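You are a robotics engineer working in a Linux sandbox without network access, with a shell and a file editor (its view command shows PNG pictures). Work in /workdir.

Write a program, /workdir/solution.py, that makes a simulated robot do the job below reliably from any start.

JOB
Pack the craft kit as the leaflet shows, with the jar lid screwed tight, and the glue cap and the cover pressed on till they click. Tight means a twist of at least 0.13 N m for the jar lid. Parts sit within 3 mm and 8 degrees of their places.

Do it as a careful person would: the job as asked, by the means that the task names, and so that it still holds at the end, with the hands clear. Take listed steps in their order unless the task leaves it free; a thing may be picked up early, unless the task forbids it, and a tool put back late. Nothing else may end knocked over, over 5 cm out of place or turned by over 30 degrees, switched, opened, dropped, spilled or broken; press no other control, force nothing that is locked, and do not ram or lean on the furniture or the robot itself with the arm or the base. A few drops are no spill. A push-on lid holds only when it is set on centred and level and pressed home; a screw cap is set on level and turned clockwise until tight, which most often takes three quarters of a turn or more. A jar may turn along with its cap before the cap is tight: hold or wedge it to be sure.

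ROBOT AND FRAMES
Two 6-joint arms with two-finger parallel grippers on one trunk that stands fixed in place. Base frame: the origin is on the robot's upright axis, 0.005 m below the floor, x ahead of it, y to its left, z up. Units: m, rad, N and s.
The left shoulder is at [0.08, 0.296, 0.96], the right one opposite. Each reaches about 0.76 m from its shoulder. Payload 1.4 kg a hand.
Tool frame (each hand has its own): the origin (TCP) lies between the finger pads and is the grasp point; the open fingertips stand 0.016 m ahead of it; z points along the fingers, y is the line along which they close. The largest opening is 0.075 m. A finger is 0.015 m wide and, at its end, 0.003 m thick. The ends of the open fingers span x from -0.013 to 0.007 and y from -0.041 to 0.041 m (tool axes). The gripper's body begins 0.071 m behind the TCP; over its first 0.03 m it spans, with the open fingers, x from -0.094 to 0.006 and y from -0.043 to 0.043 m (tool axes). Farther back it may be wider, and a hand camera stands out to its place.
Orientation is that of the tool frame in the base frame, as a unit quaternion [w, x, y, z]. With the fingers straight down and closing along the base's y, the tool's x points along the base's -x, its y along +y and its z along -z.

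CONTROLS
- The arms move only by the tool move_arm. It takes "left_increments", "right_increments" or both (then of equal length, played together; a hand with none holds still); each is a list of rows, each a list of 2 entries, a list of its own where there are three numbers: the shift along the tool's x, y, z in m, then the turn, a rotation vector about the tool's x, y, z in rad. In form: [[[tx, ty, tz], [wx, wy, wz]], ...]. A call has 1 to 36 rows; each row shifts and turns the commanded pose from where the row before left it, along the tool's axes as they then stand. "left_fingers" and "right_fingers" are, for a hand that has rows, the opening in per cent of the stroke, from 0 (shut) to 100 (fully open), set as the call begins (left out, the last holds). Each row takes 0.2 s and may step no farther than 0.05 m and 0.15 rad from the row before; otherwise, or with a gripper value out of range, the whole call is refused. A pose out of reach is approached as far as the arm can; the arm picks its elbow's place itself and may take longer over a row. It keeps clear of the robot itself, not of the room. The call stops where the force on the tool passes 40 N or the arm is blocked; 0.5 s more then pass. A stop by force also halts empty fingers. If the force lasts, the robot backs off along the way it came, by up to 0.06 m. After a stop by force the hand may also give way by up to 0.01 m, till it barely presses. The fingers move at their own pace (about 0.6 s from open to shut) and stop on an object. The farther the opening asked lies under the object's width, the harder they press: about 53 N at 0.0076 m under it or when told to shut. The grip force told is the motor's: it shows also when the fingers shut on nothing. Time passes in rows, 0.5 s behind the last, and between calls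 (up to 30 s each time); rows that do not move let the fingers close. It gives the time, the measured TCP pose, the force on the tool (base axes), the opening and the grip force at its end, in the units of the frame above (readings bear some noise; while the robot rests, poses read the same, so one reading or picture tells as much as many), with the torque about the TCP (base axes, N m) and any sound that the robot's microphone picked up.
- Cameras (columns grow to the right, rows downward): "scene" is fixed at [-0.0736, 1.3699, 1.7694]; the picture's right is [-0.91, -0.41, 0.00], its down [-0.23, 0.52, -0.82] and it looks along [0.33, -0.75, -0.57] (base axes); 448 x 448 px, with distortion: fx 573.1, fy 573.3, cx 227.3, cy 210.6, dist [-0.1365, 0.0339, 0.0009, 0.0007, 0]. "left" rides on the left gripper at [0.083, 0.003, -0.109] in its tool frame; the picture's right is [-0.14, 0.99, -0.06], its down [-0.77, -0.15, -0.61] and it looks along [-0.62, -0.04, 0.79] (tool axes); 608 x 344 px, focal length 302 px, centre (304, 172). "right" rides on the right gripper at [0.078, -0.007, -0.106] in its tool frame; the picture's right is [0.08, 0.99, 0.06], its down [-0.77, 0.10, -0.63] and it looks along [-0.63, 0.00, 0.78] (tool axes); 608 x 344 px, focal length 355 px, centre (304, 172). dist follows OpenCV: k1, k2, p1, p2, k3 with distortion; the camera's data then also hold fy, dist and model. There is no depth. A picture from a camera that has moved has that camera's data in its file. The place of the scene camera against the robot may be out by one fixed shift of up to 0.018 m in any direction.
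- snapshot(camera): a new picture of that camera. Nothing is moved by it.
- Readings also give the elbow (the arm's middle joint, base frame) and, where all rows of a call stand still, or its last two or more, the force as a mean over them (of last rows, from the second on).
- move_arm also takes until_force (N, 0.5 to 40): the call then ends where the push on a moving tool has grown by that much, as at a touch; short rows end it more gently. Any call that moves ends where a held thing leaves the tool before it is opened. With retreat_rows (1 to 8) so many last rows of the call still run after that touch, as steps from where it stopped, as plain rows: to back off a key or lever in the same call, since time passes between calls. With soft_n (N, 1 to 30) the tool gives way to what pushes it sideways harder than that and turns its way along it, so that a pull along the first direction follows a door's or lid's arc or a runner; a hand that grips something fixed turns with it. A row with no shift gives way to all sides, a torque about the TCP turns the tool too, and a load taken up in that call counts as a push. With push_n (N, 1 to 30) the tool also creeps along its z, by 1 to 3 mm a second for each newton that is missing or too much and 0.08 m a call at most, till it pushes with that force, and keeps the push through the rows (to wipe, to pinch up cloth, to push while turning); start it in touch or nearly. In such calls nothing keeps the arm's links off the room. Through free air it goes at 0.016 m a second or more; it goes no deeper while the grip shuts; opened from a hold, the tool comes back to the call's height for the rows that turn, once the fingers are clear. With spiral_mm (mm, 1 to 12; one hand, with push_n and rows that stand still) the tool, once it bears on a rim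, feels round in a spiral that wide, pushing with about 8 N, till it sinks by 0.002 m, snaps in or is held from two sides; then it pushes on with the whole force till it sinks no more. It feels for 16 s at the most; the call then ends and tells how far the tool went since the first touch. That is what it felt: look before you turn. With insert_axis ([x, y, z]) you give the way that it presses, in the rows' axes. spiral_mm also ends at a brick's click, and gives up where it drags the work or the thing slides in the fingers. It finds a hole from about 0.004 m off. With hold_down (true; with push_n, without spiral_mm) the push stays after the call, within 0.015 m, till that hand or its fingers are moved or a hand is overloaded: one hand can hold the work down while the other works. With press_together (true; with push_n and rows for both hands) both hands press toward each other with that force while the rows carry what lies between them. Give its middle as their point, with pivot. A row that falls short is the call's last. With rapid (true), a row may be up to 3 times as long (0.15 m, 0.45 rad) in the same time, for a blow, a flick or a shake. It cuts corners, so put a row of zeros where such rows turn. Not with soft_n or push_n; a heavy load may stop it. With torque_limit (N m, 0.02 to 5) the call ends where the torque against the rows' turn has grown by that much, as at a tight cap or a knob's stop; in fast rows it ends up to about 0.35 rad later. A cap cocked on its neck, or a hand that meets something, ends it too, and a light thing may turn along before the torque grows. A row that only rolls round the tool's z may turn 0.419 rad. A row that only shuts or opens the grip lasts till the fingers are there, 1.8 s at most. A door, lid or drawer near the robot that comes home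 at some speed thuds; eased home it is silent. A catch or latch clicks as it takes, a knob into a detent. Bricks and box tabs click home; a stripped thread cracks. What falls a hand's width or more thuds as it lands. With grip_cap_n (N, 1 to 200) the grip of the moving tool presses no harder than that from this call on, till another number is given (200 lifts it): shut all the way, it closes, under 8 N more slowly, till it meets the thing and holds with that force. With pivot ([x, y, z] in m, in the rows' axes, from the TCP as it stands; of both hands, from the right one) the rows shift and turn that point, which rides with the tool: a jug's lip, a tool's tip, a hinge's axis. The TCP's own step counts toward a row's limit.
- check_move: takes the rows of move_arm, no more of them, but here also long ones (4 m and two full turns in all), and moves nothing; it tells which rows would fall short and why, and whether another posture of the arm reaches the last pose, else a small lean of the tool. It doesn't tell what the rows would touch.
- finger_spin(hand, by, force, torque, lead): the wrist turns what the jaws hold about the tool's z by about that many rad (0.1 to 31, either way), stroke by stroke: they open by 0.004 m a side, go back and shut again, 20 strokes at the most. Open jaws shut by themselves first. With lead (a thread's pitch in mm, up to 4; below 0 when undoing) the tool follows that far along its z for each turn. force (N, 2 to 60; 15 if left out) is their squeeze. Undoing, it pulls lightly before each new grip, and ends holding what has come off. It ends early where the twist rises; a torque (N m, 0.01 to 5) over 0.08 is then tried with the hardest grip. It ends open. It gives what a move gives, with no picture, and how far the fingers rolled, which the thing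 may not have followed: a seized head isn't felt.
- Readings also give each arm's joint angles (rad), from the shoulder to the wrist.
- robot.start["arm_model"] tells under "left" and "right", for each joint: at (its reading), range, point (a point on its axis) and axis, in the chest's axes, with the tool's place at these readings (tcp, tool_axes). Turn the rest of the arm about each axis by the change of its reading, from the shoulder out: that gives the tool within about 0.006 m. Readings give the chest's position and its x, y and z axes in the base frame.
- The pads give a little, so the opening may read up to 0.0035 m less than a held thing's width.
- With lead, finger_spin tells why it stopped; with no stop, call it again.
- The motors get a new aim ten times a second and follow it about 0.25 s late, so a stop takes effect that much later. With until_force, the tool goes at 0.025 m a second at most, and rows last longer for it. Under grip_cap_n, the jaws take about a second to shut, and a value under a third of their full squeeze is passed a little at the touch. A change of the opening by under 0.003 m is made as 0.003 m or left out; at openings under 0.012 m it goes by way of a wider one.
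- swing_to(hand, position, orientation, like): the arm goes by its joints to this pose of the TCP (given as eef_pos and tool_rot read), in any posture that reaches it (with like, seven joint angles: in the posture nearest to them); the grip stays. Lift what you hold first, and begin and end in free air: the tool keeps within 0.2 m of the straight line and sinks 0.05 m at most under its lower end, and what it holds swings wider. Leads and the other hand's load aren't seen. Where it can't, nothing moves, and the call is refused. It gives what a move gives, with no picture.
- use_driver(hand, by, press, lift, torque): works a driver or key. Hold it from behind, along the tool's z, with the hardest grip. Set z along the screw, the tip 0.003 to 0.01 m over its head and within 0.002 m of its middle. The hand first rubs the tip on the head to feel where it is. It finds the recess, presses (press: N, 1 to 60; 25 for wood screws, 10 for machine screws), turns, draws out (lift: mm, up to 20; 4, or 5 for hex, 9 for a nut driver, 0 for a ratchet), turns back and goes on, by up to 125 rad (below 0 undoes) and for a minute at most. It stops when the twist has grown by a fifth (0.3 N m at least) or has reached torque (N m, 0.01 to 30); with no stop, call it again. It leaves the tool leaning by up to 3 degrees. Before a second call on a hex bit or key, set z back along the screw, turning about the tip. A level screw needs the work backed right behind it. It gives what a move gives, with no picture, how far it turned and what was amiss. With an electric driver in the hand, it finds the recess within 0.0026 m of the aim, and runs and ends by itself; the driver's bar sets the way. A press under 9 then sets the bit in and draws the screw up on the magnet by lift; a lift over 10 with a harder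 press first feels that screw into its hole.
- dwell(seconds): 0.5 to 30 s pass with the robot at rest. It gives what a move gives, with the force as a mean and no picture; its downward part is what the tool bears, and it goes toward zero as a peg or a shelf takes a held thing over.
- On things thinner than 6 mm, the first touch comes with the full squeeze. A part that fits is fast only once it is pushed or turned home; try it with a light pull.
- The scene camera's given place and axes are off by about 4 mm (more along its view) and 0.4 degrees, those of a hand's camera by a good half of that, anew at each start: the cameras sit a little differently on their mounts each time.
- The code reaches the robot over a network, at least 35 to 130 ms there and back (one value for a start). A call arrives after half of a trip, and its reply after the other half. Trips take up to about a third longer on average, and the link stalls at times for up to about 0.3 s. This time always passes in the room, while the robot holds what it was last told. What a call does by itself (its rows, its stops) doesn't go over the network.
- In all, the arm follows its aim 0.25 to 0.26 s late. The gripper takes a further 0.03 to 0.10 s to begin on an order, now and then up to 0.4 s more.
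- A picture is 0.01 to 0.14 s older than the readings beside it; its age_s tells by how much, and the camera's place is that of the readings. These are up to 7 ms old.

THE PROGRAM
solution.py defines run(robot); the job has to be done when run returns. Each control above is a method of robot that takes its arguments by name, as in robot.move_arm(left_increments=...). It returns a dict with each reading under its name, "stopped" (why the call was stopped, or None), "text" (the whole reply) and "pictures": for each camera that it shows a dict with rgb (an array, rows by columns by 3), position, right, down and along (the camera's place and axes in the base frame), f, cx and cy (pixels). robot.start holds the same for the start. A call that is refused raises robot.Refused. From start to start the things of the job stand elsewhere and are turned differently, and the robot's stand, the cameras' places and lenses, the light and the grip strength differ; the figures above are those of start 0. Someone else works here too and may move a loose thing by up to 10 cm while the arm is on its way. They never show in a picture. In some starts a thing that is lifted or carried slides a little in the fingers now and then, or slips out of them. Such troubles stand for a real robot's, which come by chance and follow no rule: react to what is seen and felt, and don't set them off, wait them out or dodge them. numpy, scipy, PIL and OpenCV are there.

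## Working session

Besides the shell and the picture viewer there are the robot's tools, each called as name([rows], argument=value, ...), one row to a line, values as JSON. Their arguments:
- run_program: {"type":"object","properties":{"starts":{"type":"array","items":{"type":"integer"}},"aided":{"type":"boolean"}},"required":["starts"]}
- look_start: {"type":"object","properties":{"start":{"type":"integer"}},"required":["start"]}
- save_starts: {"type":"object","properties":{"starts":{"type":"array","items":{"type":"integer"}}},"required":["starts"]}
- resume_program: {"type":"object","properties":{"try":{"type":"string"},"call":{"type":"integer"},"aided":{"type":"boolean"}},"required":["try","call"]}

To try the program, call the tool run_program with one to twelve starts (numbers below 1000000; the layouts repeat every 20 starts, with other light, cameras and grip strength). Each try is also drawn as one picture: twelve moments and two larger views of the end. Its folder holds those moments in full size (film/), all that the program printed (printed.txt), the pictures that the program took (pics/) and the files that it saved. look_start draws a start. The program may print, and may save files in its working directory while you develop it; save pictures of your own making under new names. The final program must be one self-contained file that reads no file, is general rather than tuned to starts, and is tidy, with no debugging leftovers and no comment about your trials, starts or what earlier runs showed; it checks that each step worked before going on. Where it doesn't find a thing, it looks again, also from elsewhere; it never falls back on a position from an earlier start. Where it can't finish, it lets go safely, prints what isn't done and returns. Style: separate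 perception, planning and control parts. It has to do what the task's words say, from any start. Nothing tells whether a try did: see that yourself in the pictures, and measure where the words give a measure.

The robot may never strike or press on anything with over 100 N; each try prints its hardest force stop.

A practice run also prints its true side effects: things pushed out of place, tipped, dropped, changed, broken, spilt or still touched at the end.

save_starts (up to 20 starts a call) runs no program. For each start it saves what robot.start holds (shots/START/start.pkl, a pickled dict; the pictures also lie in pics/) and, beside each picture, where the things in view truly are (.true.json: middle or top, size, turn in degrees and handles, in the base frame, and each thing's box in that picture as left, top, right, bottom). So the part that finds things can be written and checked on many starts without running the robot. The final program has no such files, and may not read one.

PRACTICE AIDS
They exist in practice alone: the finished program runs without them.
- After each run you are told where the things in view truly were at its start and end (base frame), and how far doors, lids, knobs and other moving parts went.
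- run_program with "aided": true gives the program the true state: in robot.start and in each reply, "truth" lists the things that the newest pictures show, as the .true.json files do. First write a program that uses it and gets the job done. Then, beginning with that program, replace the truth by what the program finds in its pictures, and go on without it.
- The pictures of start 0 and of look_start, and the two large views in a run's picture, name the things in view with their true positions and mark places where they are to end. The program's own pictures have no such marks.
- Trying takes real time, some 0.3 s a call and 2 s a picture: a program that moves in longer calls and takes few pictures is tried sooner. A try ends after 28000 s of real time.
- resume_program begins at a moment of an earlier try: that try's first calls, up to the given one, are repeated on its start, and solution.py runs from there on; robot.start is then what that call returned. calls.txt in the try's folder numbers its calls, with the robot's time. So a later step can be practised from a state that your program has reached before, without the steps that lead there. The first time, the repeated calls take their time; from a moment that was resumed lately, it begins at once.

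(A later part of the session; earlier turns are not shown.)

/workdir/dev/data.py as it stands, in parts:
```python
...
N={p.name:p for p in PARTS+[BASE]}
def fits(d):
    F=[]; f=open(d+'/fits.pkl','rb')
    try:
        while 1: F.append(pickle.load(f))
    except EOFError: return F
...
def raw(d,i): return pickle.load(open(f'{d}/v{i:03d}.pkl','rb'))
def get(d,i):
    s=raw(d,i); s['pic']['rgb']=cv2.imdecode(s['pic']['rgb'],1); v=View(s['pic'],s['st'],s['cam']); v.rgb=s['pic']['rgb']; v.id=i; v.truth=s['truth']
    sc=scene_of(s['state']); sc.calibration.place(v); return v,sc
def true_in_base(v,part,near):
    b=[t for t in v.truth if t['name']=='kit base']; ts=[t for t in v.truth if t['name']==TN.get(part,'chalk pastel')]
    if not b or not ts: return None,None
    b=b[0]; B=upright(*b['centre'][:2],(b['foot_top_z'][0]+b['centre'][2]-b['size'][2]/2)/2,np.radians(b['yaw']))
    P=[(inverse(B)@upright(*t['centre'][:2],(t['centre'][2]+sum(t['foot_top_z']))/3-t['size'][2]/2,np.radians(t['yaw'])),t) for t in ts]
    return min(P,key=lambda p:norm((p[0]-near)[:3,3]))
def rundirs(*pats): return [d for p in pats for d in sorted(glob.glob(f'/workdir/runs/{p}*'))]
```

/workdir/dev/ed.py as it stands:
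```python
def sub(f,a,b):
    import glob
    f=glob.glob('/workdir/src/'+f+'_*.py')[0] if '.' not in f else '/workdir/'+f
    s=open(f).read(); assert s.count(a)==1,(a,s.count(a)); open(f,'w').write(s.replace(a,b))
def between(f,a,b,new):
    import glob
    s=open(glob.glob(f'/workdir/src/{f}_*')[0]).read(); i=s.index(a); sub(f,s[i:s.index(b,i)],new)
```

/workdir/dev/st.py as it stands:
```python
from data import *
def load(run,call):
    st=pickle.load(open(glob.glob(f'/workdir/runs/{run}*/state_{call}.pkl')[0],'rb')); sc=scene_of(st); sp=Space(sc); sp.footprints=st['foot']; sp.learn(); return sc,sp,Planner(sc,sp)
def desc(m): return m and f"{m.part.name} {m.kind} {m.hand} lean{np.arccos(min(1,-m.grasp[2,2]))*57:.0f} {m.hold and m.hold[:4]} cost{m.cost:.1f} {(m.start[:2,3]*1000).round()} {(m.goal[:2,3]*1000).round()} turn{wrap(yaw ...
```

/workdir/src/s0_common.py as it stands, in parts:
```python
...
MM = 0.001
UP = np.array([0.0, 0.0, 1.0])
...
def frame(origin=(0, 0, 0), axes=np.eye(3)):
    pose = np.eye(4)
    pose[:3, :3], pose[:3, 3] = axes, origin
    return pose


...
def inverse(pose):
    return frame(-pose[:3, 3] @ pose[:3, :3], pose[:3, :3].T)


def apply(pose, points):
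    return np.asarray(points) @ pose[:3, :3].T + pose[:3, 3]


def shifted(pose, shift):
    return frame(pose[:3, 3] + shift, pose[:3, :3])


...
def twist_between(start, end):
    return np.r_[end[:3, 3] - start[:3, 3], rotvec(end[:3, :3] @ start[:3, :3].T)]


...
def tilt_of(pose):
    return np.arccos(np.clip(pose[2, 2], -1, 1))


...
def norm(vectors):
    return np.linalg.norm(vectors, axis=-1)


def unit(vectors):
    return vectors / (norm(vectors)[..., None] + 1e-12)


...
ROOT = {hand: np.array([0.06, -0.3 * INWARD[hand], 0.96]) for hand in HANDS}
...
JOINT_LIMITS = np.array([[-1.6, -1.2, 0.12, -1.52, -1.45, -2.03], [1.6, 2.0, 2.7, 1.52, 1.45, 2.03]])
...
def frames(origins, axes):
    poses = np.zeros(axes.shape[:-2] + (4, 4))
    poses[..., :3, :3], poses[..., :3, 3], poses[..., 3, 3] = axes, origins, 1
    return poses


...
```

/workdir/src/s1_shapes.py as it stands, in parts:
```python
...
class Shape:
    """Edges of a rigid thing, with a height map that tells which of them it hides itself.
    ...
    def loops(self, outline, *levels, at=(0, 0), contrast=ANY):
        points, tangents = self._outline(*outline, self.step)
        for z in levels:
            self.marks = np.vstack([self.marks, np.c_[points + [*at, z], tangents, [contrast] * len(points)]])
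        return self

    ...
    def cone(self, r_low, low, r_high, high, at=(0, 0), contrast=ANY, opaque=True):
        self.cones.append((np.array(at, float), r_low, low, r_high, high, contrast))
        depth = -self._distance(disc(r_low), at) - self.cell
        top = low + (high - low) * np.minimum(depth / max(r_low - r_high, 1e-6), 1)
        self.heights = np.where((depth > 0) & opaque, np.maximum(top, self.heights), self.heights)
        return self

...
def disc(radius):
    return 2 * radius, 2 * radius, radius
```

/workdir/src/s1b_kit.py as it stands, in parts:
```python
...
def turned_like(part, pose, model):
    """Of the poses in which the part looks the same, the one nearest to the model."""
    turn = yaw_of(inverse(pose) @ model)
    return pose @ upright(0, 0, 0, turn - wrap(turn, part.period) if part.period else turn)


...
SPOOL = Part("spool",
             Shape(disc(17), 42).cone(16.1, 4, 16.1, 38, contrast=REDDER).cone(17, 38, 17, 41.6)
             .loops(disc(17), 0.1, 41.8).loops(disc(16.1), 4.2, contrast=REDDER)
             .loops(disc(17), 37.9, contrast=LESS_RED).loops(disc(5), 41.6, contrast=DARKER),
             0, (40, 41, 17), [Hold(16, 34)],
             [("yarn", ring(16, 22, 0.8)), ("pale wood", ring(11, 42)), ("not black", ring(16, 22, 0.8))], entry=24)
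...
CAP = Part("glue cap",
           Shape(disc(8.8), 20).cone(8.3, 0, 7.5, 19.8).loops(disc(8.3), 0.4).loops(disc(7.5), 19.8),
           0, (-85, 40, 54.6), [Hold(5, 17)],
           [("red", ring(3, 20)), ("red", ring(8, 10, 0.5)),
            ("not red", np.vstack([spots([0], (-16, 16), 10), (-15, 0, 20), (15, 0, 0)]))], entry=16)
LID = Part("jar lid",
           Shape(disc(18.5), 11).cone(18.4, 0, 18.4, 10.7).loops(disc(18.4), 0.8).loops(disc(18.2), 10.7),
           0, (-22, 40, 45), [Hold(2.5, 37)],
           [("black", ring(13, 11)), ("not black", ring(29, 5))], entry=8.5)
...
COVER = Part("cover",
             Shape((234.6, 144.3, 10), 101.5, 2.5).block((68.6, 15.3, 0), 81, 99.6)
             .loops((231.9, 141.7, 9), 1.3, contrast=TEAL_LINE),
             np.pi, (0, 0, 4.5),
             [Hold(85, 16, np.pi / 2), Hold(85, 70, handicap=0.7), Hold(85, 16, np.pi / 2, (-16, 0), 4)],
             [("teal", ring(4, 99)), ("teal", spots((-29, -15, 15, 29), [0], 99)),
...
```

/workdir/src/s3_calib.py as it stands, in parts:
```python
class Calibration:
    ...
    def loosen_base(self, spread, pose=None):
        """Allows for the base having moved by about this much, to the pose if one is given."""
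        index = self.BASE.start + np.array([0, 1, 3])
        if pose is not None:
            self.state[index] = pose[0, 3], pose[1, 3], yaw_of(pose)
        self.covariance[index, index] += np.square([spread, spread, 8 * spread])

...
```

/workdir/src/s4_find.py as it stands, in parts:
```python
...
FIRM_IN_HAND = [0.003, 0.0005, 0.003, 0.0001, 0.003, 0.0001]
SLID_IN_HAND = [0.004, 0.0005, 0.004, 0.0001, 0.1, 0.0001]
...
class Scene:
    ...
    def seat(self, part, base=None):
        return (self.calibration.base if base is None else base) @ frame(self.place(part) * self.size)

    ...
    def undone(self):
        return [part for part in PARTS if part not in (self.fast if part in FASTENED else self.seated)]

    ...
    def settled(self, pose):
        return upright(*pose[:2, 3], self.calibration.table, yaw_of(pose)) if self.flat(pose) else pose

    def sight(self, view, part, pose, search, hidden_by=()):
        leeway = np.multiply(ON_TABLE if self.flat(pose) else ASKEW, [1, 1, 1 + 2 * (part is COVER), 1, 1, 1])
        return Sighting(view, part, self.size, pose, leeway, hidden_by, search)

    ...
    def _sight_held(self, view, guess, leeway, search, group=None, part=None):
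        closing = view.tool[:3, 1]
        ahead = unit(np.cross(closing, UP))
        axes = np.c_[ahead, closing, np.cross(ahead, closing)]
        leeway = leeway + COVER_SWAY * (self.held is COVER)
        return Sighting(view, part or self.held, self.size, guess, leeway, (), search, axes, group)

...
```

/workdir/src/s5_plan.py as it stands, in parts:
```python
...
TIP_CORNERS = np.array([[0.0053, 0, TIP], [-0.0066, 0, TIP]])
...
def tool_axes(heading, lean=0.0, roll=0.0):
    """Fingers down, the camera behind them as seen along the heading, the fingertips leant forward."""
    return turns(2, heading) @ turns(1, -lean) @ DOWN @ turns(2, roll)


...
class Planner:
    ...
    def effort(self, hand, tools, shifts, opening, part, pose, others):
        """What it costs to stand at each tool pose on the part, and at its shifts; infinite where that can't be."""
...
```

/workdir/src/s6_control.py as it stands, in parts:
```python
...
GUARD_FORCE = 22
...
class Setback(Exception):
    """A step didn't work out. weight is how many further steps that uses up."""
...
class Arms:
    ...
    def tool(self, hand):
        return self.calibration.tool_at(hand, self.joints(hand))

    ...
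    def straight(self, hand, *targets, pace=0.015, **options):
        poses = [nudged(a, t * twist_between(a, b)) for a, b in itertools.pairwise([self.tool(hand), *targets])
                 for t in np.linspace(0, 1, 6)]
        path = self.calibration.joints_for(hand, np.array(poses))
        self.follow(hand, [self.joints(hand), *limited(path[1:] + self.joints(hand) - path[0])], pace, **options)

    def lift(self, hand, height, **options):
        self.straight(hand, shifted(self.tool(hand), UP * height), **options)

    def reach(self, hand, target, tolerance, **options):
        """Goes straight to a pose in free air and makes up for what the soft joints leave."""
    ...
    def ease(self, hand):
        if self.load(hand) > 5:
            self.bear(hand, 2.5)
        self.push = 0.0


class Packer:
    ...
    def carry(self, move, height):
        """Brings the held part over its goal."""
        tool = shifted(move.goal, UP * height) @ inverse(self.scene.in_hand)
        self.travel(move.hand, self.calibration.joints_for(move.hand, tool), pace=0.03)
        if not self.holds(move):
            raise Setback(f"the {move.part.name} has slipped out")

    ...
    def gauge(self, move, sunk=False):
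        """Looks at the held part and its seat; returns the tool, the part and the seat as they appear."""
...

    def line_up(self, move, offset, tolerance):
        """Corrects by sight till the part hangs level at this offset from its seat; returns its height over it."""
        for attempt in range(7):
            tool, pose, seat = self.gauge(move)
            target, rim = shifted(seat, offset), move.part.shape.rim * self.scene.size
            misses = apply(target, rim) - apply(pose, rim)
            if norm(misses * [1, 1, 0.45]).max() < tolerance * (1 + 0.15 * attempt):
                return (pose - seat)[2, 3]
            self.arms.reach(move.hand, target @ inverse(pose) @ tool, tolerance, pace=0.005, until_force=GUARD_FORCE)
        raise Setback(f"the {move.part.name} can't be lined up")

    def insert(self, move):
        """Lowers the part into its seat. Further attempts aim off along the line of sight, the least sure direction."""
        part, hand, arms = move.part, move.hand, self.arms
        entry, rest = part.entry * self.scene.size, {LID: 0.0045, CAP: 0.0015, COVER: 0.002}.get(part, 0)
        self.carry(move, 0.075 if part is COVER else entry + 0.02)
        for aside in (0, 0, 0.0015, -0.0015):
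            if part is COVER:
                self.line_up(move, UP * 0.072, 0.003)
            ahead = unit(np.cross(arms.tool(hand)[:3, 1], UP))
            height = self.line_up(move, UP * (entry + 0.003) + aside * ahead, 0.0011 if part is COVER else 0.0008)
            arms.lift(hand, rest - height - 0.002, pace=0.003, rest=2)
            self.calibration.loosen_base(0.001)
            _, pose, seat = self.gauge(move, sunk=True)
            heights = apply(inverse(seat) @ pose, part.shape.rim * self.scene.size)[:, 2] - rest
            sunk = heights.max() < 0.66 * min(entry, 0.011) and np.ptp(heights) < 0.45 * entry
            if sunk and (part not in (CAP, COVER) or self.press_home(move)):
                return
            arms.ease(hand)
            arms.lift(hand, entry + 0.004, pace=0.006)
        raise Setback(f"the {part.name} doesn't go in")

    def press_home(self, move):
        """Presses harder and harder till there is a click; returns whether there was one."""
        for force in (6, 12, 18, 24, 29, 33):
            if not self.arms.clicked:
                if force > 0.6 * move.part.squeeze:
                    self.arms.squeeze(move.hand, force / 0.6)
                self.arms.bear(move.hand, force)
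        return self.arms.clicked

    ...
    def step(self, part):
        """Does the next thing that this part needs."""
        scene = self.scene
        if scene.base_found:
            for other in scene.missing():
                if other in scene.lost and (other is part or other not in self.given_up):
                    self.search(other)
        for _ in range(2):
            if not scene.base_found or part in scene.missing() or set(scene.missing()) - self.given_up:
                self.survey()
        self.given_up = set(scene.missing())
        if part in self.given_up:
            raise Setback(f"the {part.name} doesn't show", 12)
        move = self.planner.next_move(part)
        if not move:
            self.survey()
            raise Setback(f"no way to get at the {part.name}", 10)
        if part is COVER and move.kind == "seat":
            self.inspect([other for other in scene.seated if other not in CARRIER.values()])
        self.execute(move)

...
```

View /workdir/v/a.png

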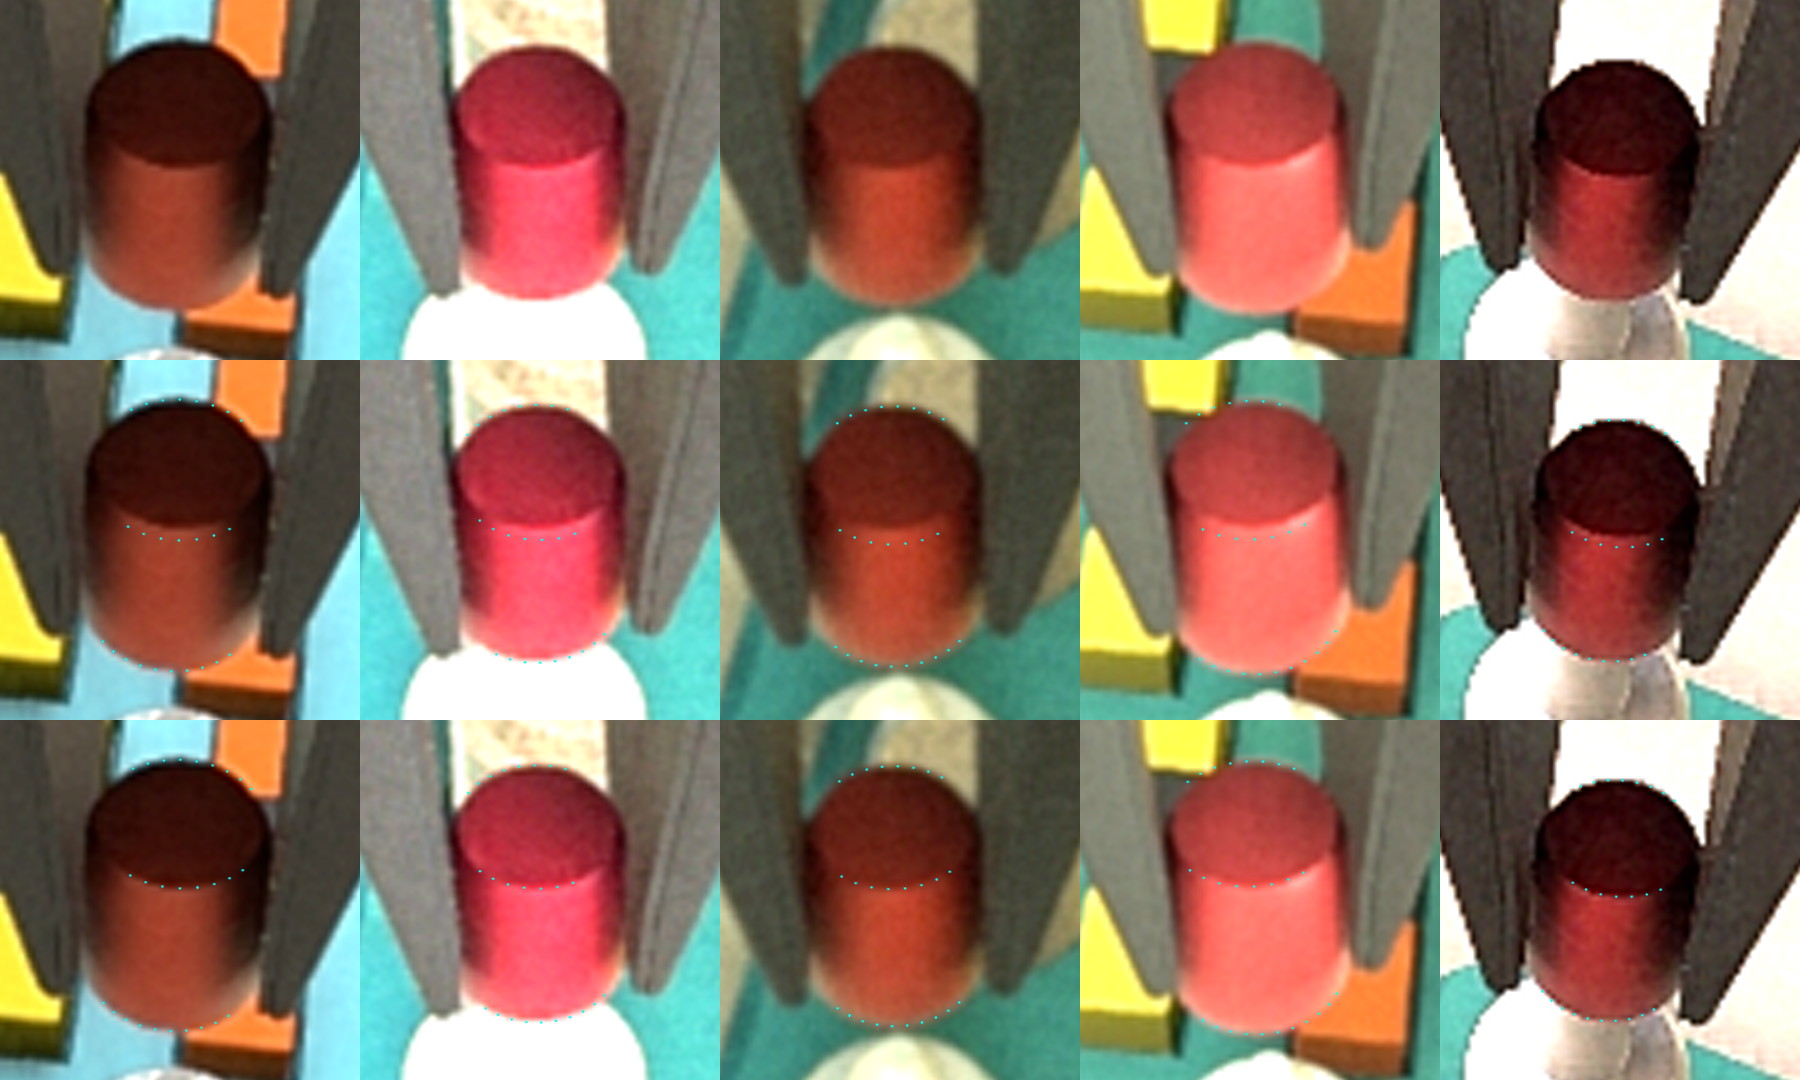

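```bash
cd /workdir/dev; cat > t_cap.py <<'E'
from data import *
np.set_printoptions(suppress=True,precision=2,linewidth=200)
V=[];L=[]
for d in rundirs('029','031'):
    F=collections.defaultdict(dict)
    for f in fits(d): F[f[0]][f[1]]=f
    n=0
    for i in sorted(F):
        if 'glue cap' not in F[i]: continue
        if raw(d,i)['state']['held']!='glue cap':
            if norm(F[i]['glue cap'][2][:3,3])<0.19:
                v,sc=get(d,i)
                if CAP in sc.loose: L.append((v,sc,v.camera@F[i]['glue cap'][2]))
            continue
        if 'base' not in F[i] or n>1: continue
        v,sc=get(d,i); B=v.camera@F[i]['base'][2]; T,t=true_in_base(v,CAP,inverse(B)@v.tool@sc.in_hand)
        if T is None or t['tilt']>1: continue
        V.append((v,sc,B@T)); n+=1
print(len(V),len(L))
for rt,rb,h,z0 in [(7.5,8.3,19.8,.4)]+[(a,b,c,0.1) for a in (6.6,6.8,7.0,7.2) for b in (8.0,8.2,8.4,8.6) for c in (19.5,20,20.5)]:
    CAP.shape=Shape(disc(8.8),20).cone(rb,0,rt,h).loops(disc(rb),z0).loops(disc(rt),h); E=[]
    for v,sc,T in V:
        s=sc._sight_held(v,T,FIRM_IN_HAND,6); s=sc._sight_held(v,s.pose,FIRM_IN_HAND,0); s2=sc._sight_held(v,s.pose,SLID_IN_HAND,0); a=unit(np.cross(v.tool[:3,1],UP)); e=(s.pose-T)[:3,3]*1000
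        E.append((s.quality,e@a,e[2],twist_between(s.pose,s2.pose)[3:]@v.tool[:3,1]*57))
    q=np.mean([sc.sight(v,CAP,sc.settled(P),4).quality for v,sc,P in L])
    if np.mean(E,0)[0]>0.8 or rt==7.5: print(rt,rb,h,np.mean(E,0),np.std(E,0),'loose q %.3f'%q)
E
python t_cap.py
```

```text
41 144
7.5 8.3 19.8 [ 0.73 -0.83  0.06  3.96] [0.06 1.46 1.55 1.26] loose q 0.692
6.6 8.0 19.5 [ 0.86 -3.85  4.47 -0.09] [0.04 1.12 1.28 0.56] loose q 0.645
6.6 8.0 20 [ 0.84 -2.74  2.9  -0.61] [0.04 0.99 1.25 0.54] loose q 0.655
6.6 8.0 20.5 [ 0.82 -1.65  1.36 -1.09] [0.04 1.03 1.27 0.53] loose q 0.656
6.6 8.2 19.5 [ 0.85 -3.15  3.73 -0.44] [0.04 1.08 1.2  0.52] loose q 0.660
6.6 8.2 20 [ 0.83 -2.03  2.14 -0.93] [0.04 0.98 1.18 0.49] loose q 0.665
6.6 8.2 20.5 [ 0.81 -0.92  0.58 -1.42] [0.04 1.04 1.19 0.48] loose q 0.663
6.6 8.4 19.5 [ 0.84 -2.44  2.97 -0.79] [0.04 1.05 1.14 0.49] loose q 0.661
6.6 8.4 20 [ 0.82 -1.32  1.4  -1.28] [0.04 0.97 1.14 0.46] loose q 0.667
6.6 8.6 19.5 [ 0.83 -1.75  2.23 -1.15] [0.04 1.08 1.09 0.48] loose q 0.657
6.6 8.6 20 [ 0.81 -0.62  0.66 -1.64] [0.04 0.97 1.1  0.44] loose q 0.661
6.8 8.0 19.5 [ 0.83 -3.38  3.81  0.95] [0.05 1.18 1.18 0.62] loose q 0.677
6.8 8.0 20 [ 0.85 -2.27  2.25  0.42] [0.05 1.02 1.18 0.59] loose q 0.693
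6.8 8.0 20.5 [ 0.85 -1.15  0.67 -0.1 ] [0.05 1.02 1.18 0.6 ] loose q 0.697
6.8 8.2 19.5 [ 0.85 -2.69  3.09  0.61] [0.04 1.14 1.13 0.58] loose q 0.691
6.8 8.2 20 [ 0.86 -1.57  1.51  0.09] [0.04 1.   1.12 0.54] loose q 0.709
6.8 8.2 20.5 [ 0.85 -0.44 -0.09 -0.42] [0.04 1.04 1.12 0.55] loose q 0.705
6.8 8.4 19.5 [ 0.86 -1.98  2.32  0.26] [0.04 1.11 1.09 0.54] loose q 0.704
6.8 8.4 20 [ 0.86 -0.85  0.74 -0.25] [0.04 1.   1.07 0.51] loose q 0.711
6.8 8.4 20.5 [ 0.84  0.26 -0.84 -0.75] [0.04 1.05 1.09 0.51] loose q 0.701
6.8 8.6 19.5 [ 0.86 -1.27  1.56 -0.09] [0.04 1.14 1.07 0.52] loose q 0.707
6.8 8.6 20 [ 0.85 -0.15 -0.01 -0.61] [0.04 1.   1.07 0.5 ] loose q 0.706
6.8 8.6 20.5 [ 0.83  0.96 -1.58 -1.08] [0.04 1.06 1.09 0.47] loose q 0.691
7.0 8.0 20 [ 0.81 -1.82  1.6   1.4 ] [0.05 1.07 1.11 0.68] loose q 0.706
7.0 8.0 20.5 [ 0.83 -0.71  0.05  0.89] [0.05 1.01 1.12 0.66] loose q 0.711
7.0 8.2 19.5 [ 0.81 -2.24  2.45  1.59] [0.06 1.2  1.08 0.68] loose q 0.709
7.0 8.2 20 [ 0.83 -1.13  0.89  1.07] [0.05 1.03 1.07 0.63] loose q 0.722
7.0 8.2 20.5 [ 0.84 -0.01 -0.69  0.57] [0.05 1.02 1.09 0.6 ] loose q 0.721
7.0 8.4 19.5 [ 0.83 -1.53  1.71  1.27] [0.05 1.17 1.07 0.63] loose q 0.719
7.0 8.4 20 [ 0.84 -0.41  0.12  0.75] [0.05 1.01 1.08 0.59] loose q 0.730
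7.0 8.4 20.5 [ 0.86  0.71 -1.46  0.24] [0.04 1.03 1.09 0.55] loose q 0.725
7.0 8.6 19.5 [ 0.84 -0.84  0.96  0.93] [0.05 1.2  1.07 0.61] loose q 0.725
7.0 8.6 20 [ 0.85  0.31 -0.64  0.41] [0.04 1.01 1.1  0.55] loose q 0.732
7.0 8.6 20.5 [ 0.86  1.42 -2.22 -0.09] [0.05 1.04 1.11 0.52] loose q 0.718
7.2 8.2 20.5 [ 0.8   0.46 -1.37  1.53] [0.05 1.01 1.13 0.7 ] loose q 0.710
7.2 8.4 20.5 [ 0.82  1.19 -2.13  1.21] [0.05 1.01 1.15 0.65] loose q 0.714
7.2 8.6 20 [ 0.82  0.79 -1.32  1.4 ] [0.05 1.04 1.17 0.64] loose q 0.722
7.2 8.6 20.5 [ 0.84  1.9  -2.89  0.88] [0.04 1.01 1.2  0.61] loose q 0.710
```

```bash
cd /workdir/dev; cat > e_.py <<'E'
from ed import *
sub('s1b','cone(8.3, 0, 7.5, 19.8).loops(disc(8.3), 0.4).loops(disc(7.5), 19.8)','cone(8.5, 0, 6.9, 20).loops(disc(8.5), 0.1).loops(disc(6.9), 20)')
E
python e_.py;  python t_held.py new 029 031
cat > t_bias.py <<'E'
from data import *
np.set_printoptions(suppress=True,precision=2,linewidth=200)
E=collections.defaultdict(list)
for d in rundirs('029','031'):
    F=collections.defaultdict(dict); n=collections.Counter()
    for f in fits(d): F[f[0]][f[1]]=f
    for i in sorted(F):
        h=raw(d,i)['state']['held']
        if not h or 'base' not in F[i] or n[h]>1 or h not in F[i]: continue
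        v,sc=get(d,i); p=N[h]; B=v.camera@F[i]['base'][2]; P=v.tool@sc.in_hand; T,t=true_in_base(v,p,inverse(B)@P)
        if T is None or t['tilt']>1 or norm(T[:2,3]-p.seat[:2]*sc.size)>0.01: continue
        T=turned_like(p,B@T,P); n[h]+=1; T=frame(T[:3,3],P[:3,:3]) if tilt_of(P)<0.02 else T
        s=sc._sight_held(v,T,FIRM_IN_HAND,6); s=sc._sight_held(v,s.pose,FIRM_IN_HAND,0); s2=sc._sight_held(v,s.pose,SLID_IN_HAND,0); a=unit(np.cross(v.tool[:3,1],UP)); e=(s.pose-T)[:3,3]*1000; e2=(v.camera@F[i][h][2]-T)[:3,3]*1000
        E[h.split()[-1]].append((s.quality,e@a,e[2],twist_between(s.pose,s2.pose)[3:]@v.tool[:3,1]*57,e2@a,e2@v.tool[:3,1]))
for k,a in E.items(): print(k,len(a),np.mean(a,0),np.std(a,0))
E
python t_bias.py
```

```text
955 cpu 0.14605954031518326
bottle 77 xy rms 0.85 z 0.39 0.40
cap 81 xy rms 1.06 z -0.33 0.75
chalk 328 xy rms 0.83 z -0.31 0.46
cover 57 xy rms 1.07 z 0.35 0.49
jar 78 xy rms 0.99 z 0.32 0.44
lid 78 xy rms 0.85 z 0.13 0.55
roll 77 xy rms 0.75 z 0.15 0.46
spool 98 xy rms 7.71 z 0.15 0.59
stamp 81 xy rms 0.90 z -0.01 0.63
029_start121 56 yellow chalk S 1 0.2 True [-0.6 -2.4 -1.2]
029_start132 75 spool  1 1.9 True [-2.7  1.1 -2.5]
029_start146 82 spool  1 0.5 True [ 3.2 12.6  0.3]
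029_start146 83 spool  0 0.1 True [ 2.9 12.7  0.3]
029_start146 84 spool S 6 5.8 True [68.3 -6.   1.5]
029_start146 85 spool  5 3.9 True [ 6.  20.8 -1.3]
029_start146 86 spool  1 1.0 True [ 3.8 14.5 -0.1]
031_start157 80 spool S 1 11.0 True [-3.8  1.3 -1.3]
031_start157 117 glue cap  5 0.3 True [-3.1  1.9 -2.2]
031_start160 136 glue cap  0 0.2 True [ 1.7  1.9 -1.8]
chalk 174 [ 0.8   0.06 -0.32  0.01  0.05  0.1 ] [0.05 0.61 0.52 0.39 0.6  0.52]
stamp 44 [ 0.74 -0.21 -0.15  0.41 -0.2  -0.04] [0.05 0.7  0.52 0.81 0.69 0.47]
spool 44 [ 0.73 -0.34  0.14 -0.02 -0.32  0.05] [0.03 0.55 0.45 0.3  0.55 0.61]
roll 44 [ 0.78 -0.01  0.13  0.02 -0.01 -0.01] [0.05 0.56 0.41 0.38 0.57 0.51]
bottle 44 [ 0.8  -0.11  0.42  0.35 -0.12 -0.19] [0.05 0.72 0.43 0.27 0.73 0.51]
jar 42 [ 0.65 -0.31  0.24 -0.14 -0.31 -0.09] [0.03 0.56 0.32 0.11 0.56 0.46]
cap 40 [ 0.86  0.19 -0.3   0.21 -0.07 -0.08] [0.04 0.85 0.9  0.41 0.83 0.67]
lid 39 [ 0.79 -0.37  0.21  0.26 -0.37 -0.08] [0.04 0.52 0.57 1.46 0.51 0.56]
cover 40 [ 0.77 -0.33  0.33 -0.01 -0.35 -0.37] [0.02 0.64 0.48 0.02 0.63 0.65]
```

```bash
cd /workdir/dev; cat > e_.py <<'E'
from ed import *
between('s6','    def line_up(self','    def press_home(','''    def line_up(self, move, offset, tolerance):
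        """Corrects by sight till the part hangs level at this offset from its seat; returns the tool pose for that."""
        for attempt in range(7):
            tool, pose, seat = self.gauge(move)
            target, rim = shifted(seat, offset), move.part.shape.rim * self.scene.size
            aim, misses = target @ inverse(pose) @ tool, apply(target, rim) - apply(pose, rim)
            if norm(misses * [1, 1, 0.45]).max() < tolerance * (1 + 0.15 * attempt):
                return aim
            self.arms.reach(move.hand, aim, tolerance, pace=0.005, until_force=GUARD_FORCE)
        raise Setback(f"the {move.part.name} can't be lined up")

    def sink(self, move, aim, height):
        """Lowers the tool to aim; returns whether the part is felt and seen to get down to this height over its seat."""
        arms, hand, size = self.arms, move.hand, self.scene.size
        above = shifted(aim, UP * ((arms.tool(hand) - aim)[2, 3] - 0.0015))
        arms.straight(hand, above, shifted(aim, UP * -0.002), pace=0.003, rest=2)
        felt, entry = (arms.tool(hand) - aim)[2, 3], min(move.part.entry, 12) * size
        self.calibration.loosen_base(0.001)
        _, pose, seat = self.gauge(move, sunk=True)
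        seen = apply(inverse(seat) @ pose, move.part.shape.rim * size)[:, 2] - height
        return felt < 0.0025 and seen.max() < 0.63 * entry and np.ptp(seen) < 0.46 * entry

    def insert(self, move):
        """Lowers the part into its seat. Further attempts aim off along the line of sight, the least sure direction."""
        part, hand, arms = move.part, move.hand, self.arms
        entry, rest = part.entry * self.scene.size, {LID: 0.0045, CAP: 0.0015, COVER: 0.002}.get(part, 0)
        hover, stages = entry + 0.003, (entry - 0.003, rest) if part is SPOOL else (rest,)
        self.carry(move, 0.075 if part is COVER else entry + 0.02)
        for aside in (0, 0, 0.0015, -0.0015):
            if part is COVER:
                self.line_up(move, UP * 0.072, 0.003)
            ahead = unit(np.cross(arms.tool(hand)[:3, 1], UP))
            aim = self.line_up(move, UP * hover + aside * ahead, 0.0011 if part is COVER else 0.0008)
            sunk = all(self.sink(move, shifted(aim, UP * (height - hover)), height) for height in stages)
            if sunk and (part not in (CAP, COVER) or self.press_home(move)):
                return
            arms.ease(hand)
            arms.lift(hand, (aim - arms.tool(hand))[2, 3] + 0.003, pace=0.006)
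        raise Setback(f"the {part.name} doesn't go in")

''')
sub('s6','''            raise Setback(f"the {part.name} doesn't show", 12)
''','''            raise Setback(f"the {part.name} doesn't show", 12)
        if part not in scene.undone():
            return
''')
E
python e_.py; grep -n "MOVE" ../runs/031_start160/log.txt | sed -n '17,28p' | cut -c1-150; n=$(grep -n "MOVE.*drag" ../runs/031_start160/log.txt | head -1 | cut -d: -f1); ./ctx 031_start160 "$n,$((n+48))" lid
```

```text
875:MOVE @352 glue cap seat left lean14 w17 cost0.1 [ 352.5 -124.2] [430.5 138.4] cpu92
931:MOVE @379 jar lid drag right lean59 wNone cost8.1 [ 772.2 -142.6] [ 742.9 -149. ] cpu96
944:MOVE @389 jar lid drag right lean59 wNone cost8.2 [ 775.3 -143.6] [ 746. -150.] cpu97
956:MOVE @398 jar lid drag right lean59 wNone cost8.2 [ 775.7 -143.5] [ 746.4 -149.9] cpu99
967:MOVE @406 jar lid drag right lean59 wNone cost8.2 [ 776.6 -143.4] [ 747.3 -149.8] cpu101
979:MOVE @415 jar lid drag right lean59 wNone cost8.2 [ 776.3 -143.4] [ 747.  -149.8] cpu102
991:MOVE @424 jar lid drag right lean59 wNone cost8.2 [ 776.6 -142. ] [ 747.3 -148.4] cpu104
1003:MOVE @433 jar lid drag right lean59 wNone cost8.2 [ 776.5 -142.7] [ 747.2 -149.1] cpu106
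1016:MOVE @443 jar lid drag right lean59 wNone cost8.5 [ 778.5 -141.9] [ 749.2 -148.4] cpu108
1028:MOVE @452 jar lid drag right lean59 wNone cost8.6 [ 779.7 -142.7] [ 750.4 -149.1] cpu110
1040:MOVE @461 jar lid drag right lean59 wNone cost8.6 [ 781.1 -143.2] [ 751.8 -149.5] cpu111
1051:MOVE @469 jar lid drag right lean59 wNone cost8.6 [ 781.5 -141.9] [ 752.2 -148.4] cpu113
MOVE @379 jar lid drag right lean59 wNone cost8.1 [ 772.2 -142.6] [ 742.9 -149. ] cpu96
 #380 move l n11 t600.9 [ 246.3 272.5 1040.5] F [ 0.1 -0.8 -2.7] Mz 0.07 o 0.02 
 #381 move r n19 t605.4 [ 763.4 -137.6 800.7] F [-6.6 -2.3 2.4] Mz 0.02 o 0.0 
 fit 139 jar lid q0.77 c0.45 sh1.00 n128 [ 0.7 2.2 -2.2 -0.1 -0.1 0. ]
 #383 move r n8 t607.9 [ 767.6 -135.3 779.4] F [-8.2 -1.7 2. ] Mz 0.0 o 0.0 
 #384 move r n2 t608.9 [ 765.8 -135.5 778.1] F [ 8.1 2.2 -1.9] Mz 0.02 o 0.0 
 #385 move r n5 t610.6 [ 765.2 -135.6 774.3] F [4.5 0.8 3.5] Mz -0.01 o 0.0 
 #386 move r n9 t613.2 [ 732.4 -142.7 766. ] F [ 6.6 1.1 -0.8] Mz 0.01 o 0.0 
 #387 move r n9 t615.6 [ 725.1 -144.8 791.8] F [ 0.6 0.4 -2.2] Mz 0.0 o 0.0 
 #388 move r n14 t619.2 [ 538.4 -159.5 935.4] F [ 0.7 0.6 -0.9] Mz 0.06 o 0.004 
 FIND {'jar lid': [775.0, -144.0]}
MOVE @389 jar lid drag right lean59 wNone cost8.2 [ 775.3 -143.6] [ 746. -150.] cpu97
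 #390 move r n14 t624.2 [ 767.5 -138.2 803.8] F [2.8 0.8 0.4] Mz 0.0 o 0.0 
 fit 141 jar lid q0.80 c0.56 sh1.00 n129 [-1.5 3.5 -1.8 -0.2 -0.1 0. ]
 #392 move r n9 t626.9 [ 766.8 -135.1 779.8] F [-5.2 -1.6 2.2] Mz 0.05 o 0.0 
 #393 move r n5 t628.5 [ 766.2 -135.2 776.2] F [4.2 0.1 0.7] Mz -0.01 o 0.0 
 #394 move r n5 t630.1 [ 766.1 -135.3 774.2] F [5.1 0.6 4.3] Mz 0.03 o 0.0 
 #395 move r n9 t632.6 [ 733.2 -143.7 765.9] F [ 7.2 1. -0.5] Mz -0.01 o 0.0 
 #396 move r n9 t635.0 [ 726.7 -146. 793.7] F [ 3. 1. -1.3] Mz -0.02 o 0.0 
 #397 move r n14 t638.6 [ 537.9 -157.7 935. ] F [-0.5 0.4 -1.7] Mz 0.0 o 0.004 
 FIND {'jar lid': [776.0, -143.0]}
MOVE @398 jar lid drag right lean59 wNone cost8.2 [ 775.7 -143.5] [ 746.4 -149.9] cpu99
 #399 move r n14 t643.5 [ 767.8 -139.5 803.4] F [2.7 0.3 0. ] Mz 0.0 o 0.0 
 fit 143 jar lid q0.80 c0.58 sh1.00 n129 [-1.6 3.6 -1.9 -0.1 -0.1 0. ]
 #401 move r n9 t646.2 [ 766.7 -134.4 778.2] F [ 2.5 0.5 -0.4] Mz 0.02 o 0.0 
 #402 move r n5 t647.8 [ 766.9 -134.6 774.8] F [5.7 1.5 3.2] Mz 0.01 o 0.0 
 #403 move r n9 t650.2 [ 733.7 -142.2 766.7] F [ 6.7 1.7 -0.9] Mz 0.03 o 0.0 
 #404 move r n9 t652.7 [ 728.9 -143.5 798.3] F [ 5.9 1.7 -2.2] Mz 0.01 o 0.0 
 #405 move r n14 t656.3 [ 538. -160. 935.7] F [5.5 1.2 1. ] Mz 0.02 o 0.004 
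 FIND {'jar lid': [777.0, -143.0]}
MOVE @406 jar lid drag right lean59 wNone cost8.2 [ 776.6 -143.4] [ 747.3 -149.8] cpu101
 #407 move r n14 t661.3 [ 769.3 -138.3 802.4] F [1.9 0.5 0.4] Mz 0.0 o 0.0 
 fit 145 jar lid q0.78 c0.55 sh1.00 n129 [-1. 3.3 -2. -0.2 -0.1 -0. ]
 #409 move r n8 t663.7 [ 767.7 -134.8 778.4] F [-7.6 -2.6 2.2] Mz 0.0 o 0.0 
 #410 move r n5 t665.4 [ 768.5 -135.3 775.9] F [6.1 1.2 0.3] Mz -0.02 o 0.0 
 #411 move r n5 t667.0 [ 767.4 -134.7 773.7] F [-3.5 -0.3 6.1] Mz 0.03 o 0.0 
 #412 move r n9 t669.5 [ 734.7 -143.2 766.4] F [ 8.8 1.8 -1.1] Mz -0.02 o 0.0 
 #413 move r n9 t672.0 [ 726.5 -145.2 790.7] F [ 4.8 0.8 -2.4] Mz -0.02 o 0.0 
 #414 move r n14 t675.6 [ 537.6 -159.8 934.2] F [ 0.4 0.7 -0.9] Mz -0.01 o 0.004 
 FIND {'jar lid': [776.0, -143.0]}
MOVE @415 jar lid drag right lean59 wNone cost8.2 [ 776.3 -143.4] [ 747. -149.8] cpu102
```

```bash
cd /workdir/dev; ls ../shots | tr '\n' ' '; grep -h "MOVE.*drag" ../runs/0{2[4-9],3}*/log.txt -H | grep -v start160 | sed 's/..\/runs\///; s/\/log.txt//' | cut -c1-130; cat > t_x.py <<'E'
from st import *
import json
np.set_printoptions(suppress=True,precision=3,linewidth=200)
sc,sp,pl=load('031_start160',379); start=sc.loose[LID]; hand='right'
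away=(start[:3,3]-ROOT[hand])*[1,1,0]; print(norm(away),sc.calibration.table,ROOT,JOINT_LIMITS)
swing, lean, roll = (a.ravel() for a in np.meshgrid([-0.3, -0.15, 0, 0.15, 0.3], np.arange(0.6, 1.4, 0.02), np.arange(-2,2.01,0.1)))
axes = tool_axes(np.arctan2(away[1], away[0]) + swing, lean, roll)
corners = np.einsum("nij,nj->ni", axes, TIP_CORNERS[(axes[:, 2] @ TIP_CORNERS.T).argmin(1)])
for h in (11,3):
  for r in np.arange(0,0.04,0.004):
    c=pl.effort(hand,frames(start[:3,3]+UP*h*MM+r*unit(away)-corners,axes),[UP*0.025],0,LID,start,{}); k=c.argmin(); print(h,round(norm(away)+r,3),c[k].round(2),swing[k],lean[k].round(2),roll[k].round(1),np.isfinite(c).sum())
E
python t_x.py
```

```text
0 1 10 11 12 13 14 15 16 17 18 19 2 20 21 23 27 3 34 38 4 40 41 43 47 5 54 58 6 60 7 8 80 9 024_start100:MOVE @369 jar lid drag right lean59 wNone cost7.8 [ 775.2 -138.8] [ 745.9 -145.4] cpu73
024_start100:MOVE @379 jar lid drag right lean50 wNone cost6.2 [ 745.9 -149.4] [ 716.6 -155.9] cpu76
024_start100:MOVE @388 jar lid drag right lean41 wNone cost6.5 [ 706.7 -157.6] [ 681.7 -141.1] cpu78
024_start100:MOVE @407 jar lid drag right lean41 wNone cost6.3 [ 676.7 -150.2] [ 609.  -107.6] cpu86
024_start100:MOVE @416 jar lid drag left lean46 wNone cost5.9 [ 602.1 -114.6] [562.5 -45.1] cpu87
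024_start103:MOVE @206 yellow chalk drag left lean59 wNone cost5.6 [769.8 254.2] [689.9 259.4] cpu60
024_start107:MOVE @603 cover drag right lean64 wNone cost6.0 [ 772.6 -310.3] [ 726.8 -290.1] cpu87
024_start107:MOVE @610 cover drag right lean64 wNone cost5.8 [ 773.9 -306.5] [ 743.9 -306.2] cpu88
024_start107:MOVE @616 cover drag right lean59 wNone cost5.9 [ 774.1 -307. ] [ 744.1 -306.7] cpu89
024_start114:MOVE @367 jar lid drag left lean59 wNone cost5.4 [709.5  35. ] [635.4  65.3] cpu68
024_start118:MOVE @179 grey chalk drag left lean55 wNone cost5.3 [702.4  20.7] [629.1  52.6] cpu65
024_start118:MOVE @373 jar lid drag left lean36 wNone cost7.4 [175.4 227.4] [200.8 211.5] cpu86
024_start118:MOVE @517 cover drag right lean59 wNone cost5.2 [ 741.8 -152. ] [ 663.6 -168.9] cpu97
024_start118:MOVE @524 cover drag right lean55 wNone cost5.3 [ 742.1 -150.8] [ 664.  -167.9] cpu98
024_start118:MOVE @534 cover drag right lean55 wNone cost5.3 [ 742.5 -150.4] [ 664.3 -167.5] cpu100
024_start118:MOVE @545 cover drag right lean55 wNone cost5.3 [ 742.2 -150.3] [ 664.  -167.4] cpu102
024_start118:MOVE @554 cover drag right lean55 wNone cost5.3 [ 742.1 -150.1] [ 664.  -167.3] cpu104
024_start118:MOVE @565 cover drag right lean46 wNone cost5.3 [ 741.6 -150.5] [ 663.5 -167.6] cpu105
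024_start118:MOVE @576 cover drag right lean41 wNone cost5.2 [ 667.8 -168.2] [ 618.9 -178.8] cpu107
024_start118:MOVE @588 cover drag right lean32 wNone cost5.7 [ 633.  -176.3] [ 603.5 -170.7] cpu109
024_start118:MOVE @601 cover drag right lean27 wNone cost5.8 [ 616.4 -174.2] [ 574.5 -146.9] cpu110
029_start120:MOVE @386 jar lid drag right lean59 wNone cost8.6 [ 775.3 -140.2] [ 750.2 -123.8] cpu87
029_start120:MOVE @396 jar lid drag right lean59 wNone cost7.0 [ 751.3 -129.1] [ 721.6 -124.4] cpu89
029_start120:MOVE @406 jar lid drag right lean46 wNone cost6.0 [ 716.3 -131.5] [ 687.3 -138.9] cpu92
029_start120:MOVE @415 jar lid drag right lean41 wNone cost7.2 [ 680.4 -143.4] [ 654.8 -127.6] cpu95
029_start123:MOVE @139 yellow chalk drag left lean50 wNone cost5.9 [767.9 254.3] [688.1 259.5] cpu61
029_start127:MOVE @464 cover drag right lean64 wNone cost5.8 [ 773.9 -309.8] [ 743.9 -309.4] cpu80
029_start134:MOVE @358 jar lid drag left lean59 wNone cost5.4 [707.1  32.8] [633.1  63.4] cpu80
029_start138:MOVE @157 grey chalk drag left lean64 wNone cost5.4 [705.4  23.8] [631.9  55.2] cpu61
029_start138:MOVE @168 grey chalk drag left lean55 wNone cost5.3 [708.   39.4] [633.8  69.2] cpu65
029_start138:MOVE @397 jar lid drag left lean41 wNone cost7.4 [175.8 227.6] [201.3 211.7] cpu90
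031_start151:MOVE @88 yellow chalk drag right lean46 wNone cost5.1 [679.7 -46.4] [605.6 -76.7] cpu61
031_start154:MOVE @435 jar lid drag left lean59 wNone cost5.4 [708.2  34.2] [634.1  64.6] cpu91
031_start158:MOVE @151 grey chalk drag left lean55 wNone cost5.6 [707.3  20.5] [633.9  52.2] cpu67
031_start158:MOVE @382 jar lid drag left lean46 wNone cost7.5 [175.  226.7] [200.3 210.6] cpu95
031_start158:MOVE @392 jar lid drag left lean46 wNone cost7.5 [174.9 226.8] [200.2 210.6] cpu102
0.7293645189858364 0.7442578602641035 {'left': array([0.06, 0.3 , 0.96]), 'right': array([ 0.06, -0.3 ,  0.96])} [[-1.6  -1.2   0.12 -1.52 -1.45 -2.03]
 [ 1.6   2.    2.7   1.52  1.45  2.03]]
11 0.729 0.05 0.0 1.08 -1.0 480
11 0.733 0.11 0.15 1.06 -0.9 358
11 0.737 0.14 -0.3 1.06 1.1 257
11 0.741 0.22 -0.3 1.06 1.1 171
11 0.745 0.35 -0.3 1.08 1.1 85
11 0.749 0.58 -0.3 1.12 1.1 30
11 0.753 inf -0.3 0.6 -2.0 0
11 0.757 inf -0.3 0.6 -2.0 0
11 0.761 inf -0.3 0.6 -2.0 0
11 0.765 inf -0.3 0.6 -2.0 0
3 0.729 0.18 -0.3 1.0 1.0 184
3 0.733 0.27 -0.3 1.0 1.0 118
3 0.737 0.48 -0.3 1.04 1.0 50
3 0.741 0.64 -0.3 1.04 1.1 13
3 0.745 inf -0.3 0.6 -2.0 0
3 0.749 inf -0.3 0.6 -2.0 0
3 0.753 inf -0.3 0.6 -2.0 0
3 0.757 inf -0.3 0.6 -2.0 0
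3 0.761 inf -0.3 0.6 -2.0 0
3 0.765 inf -0.3 0.6 -2.0 0
```

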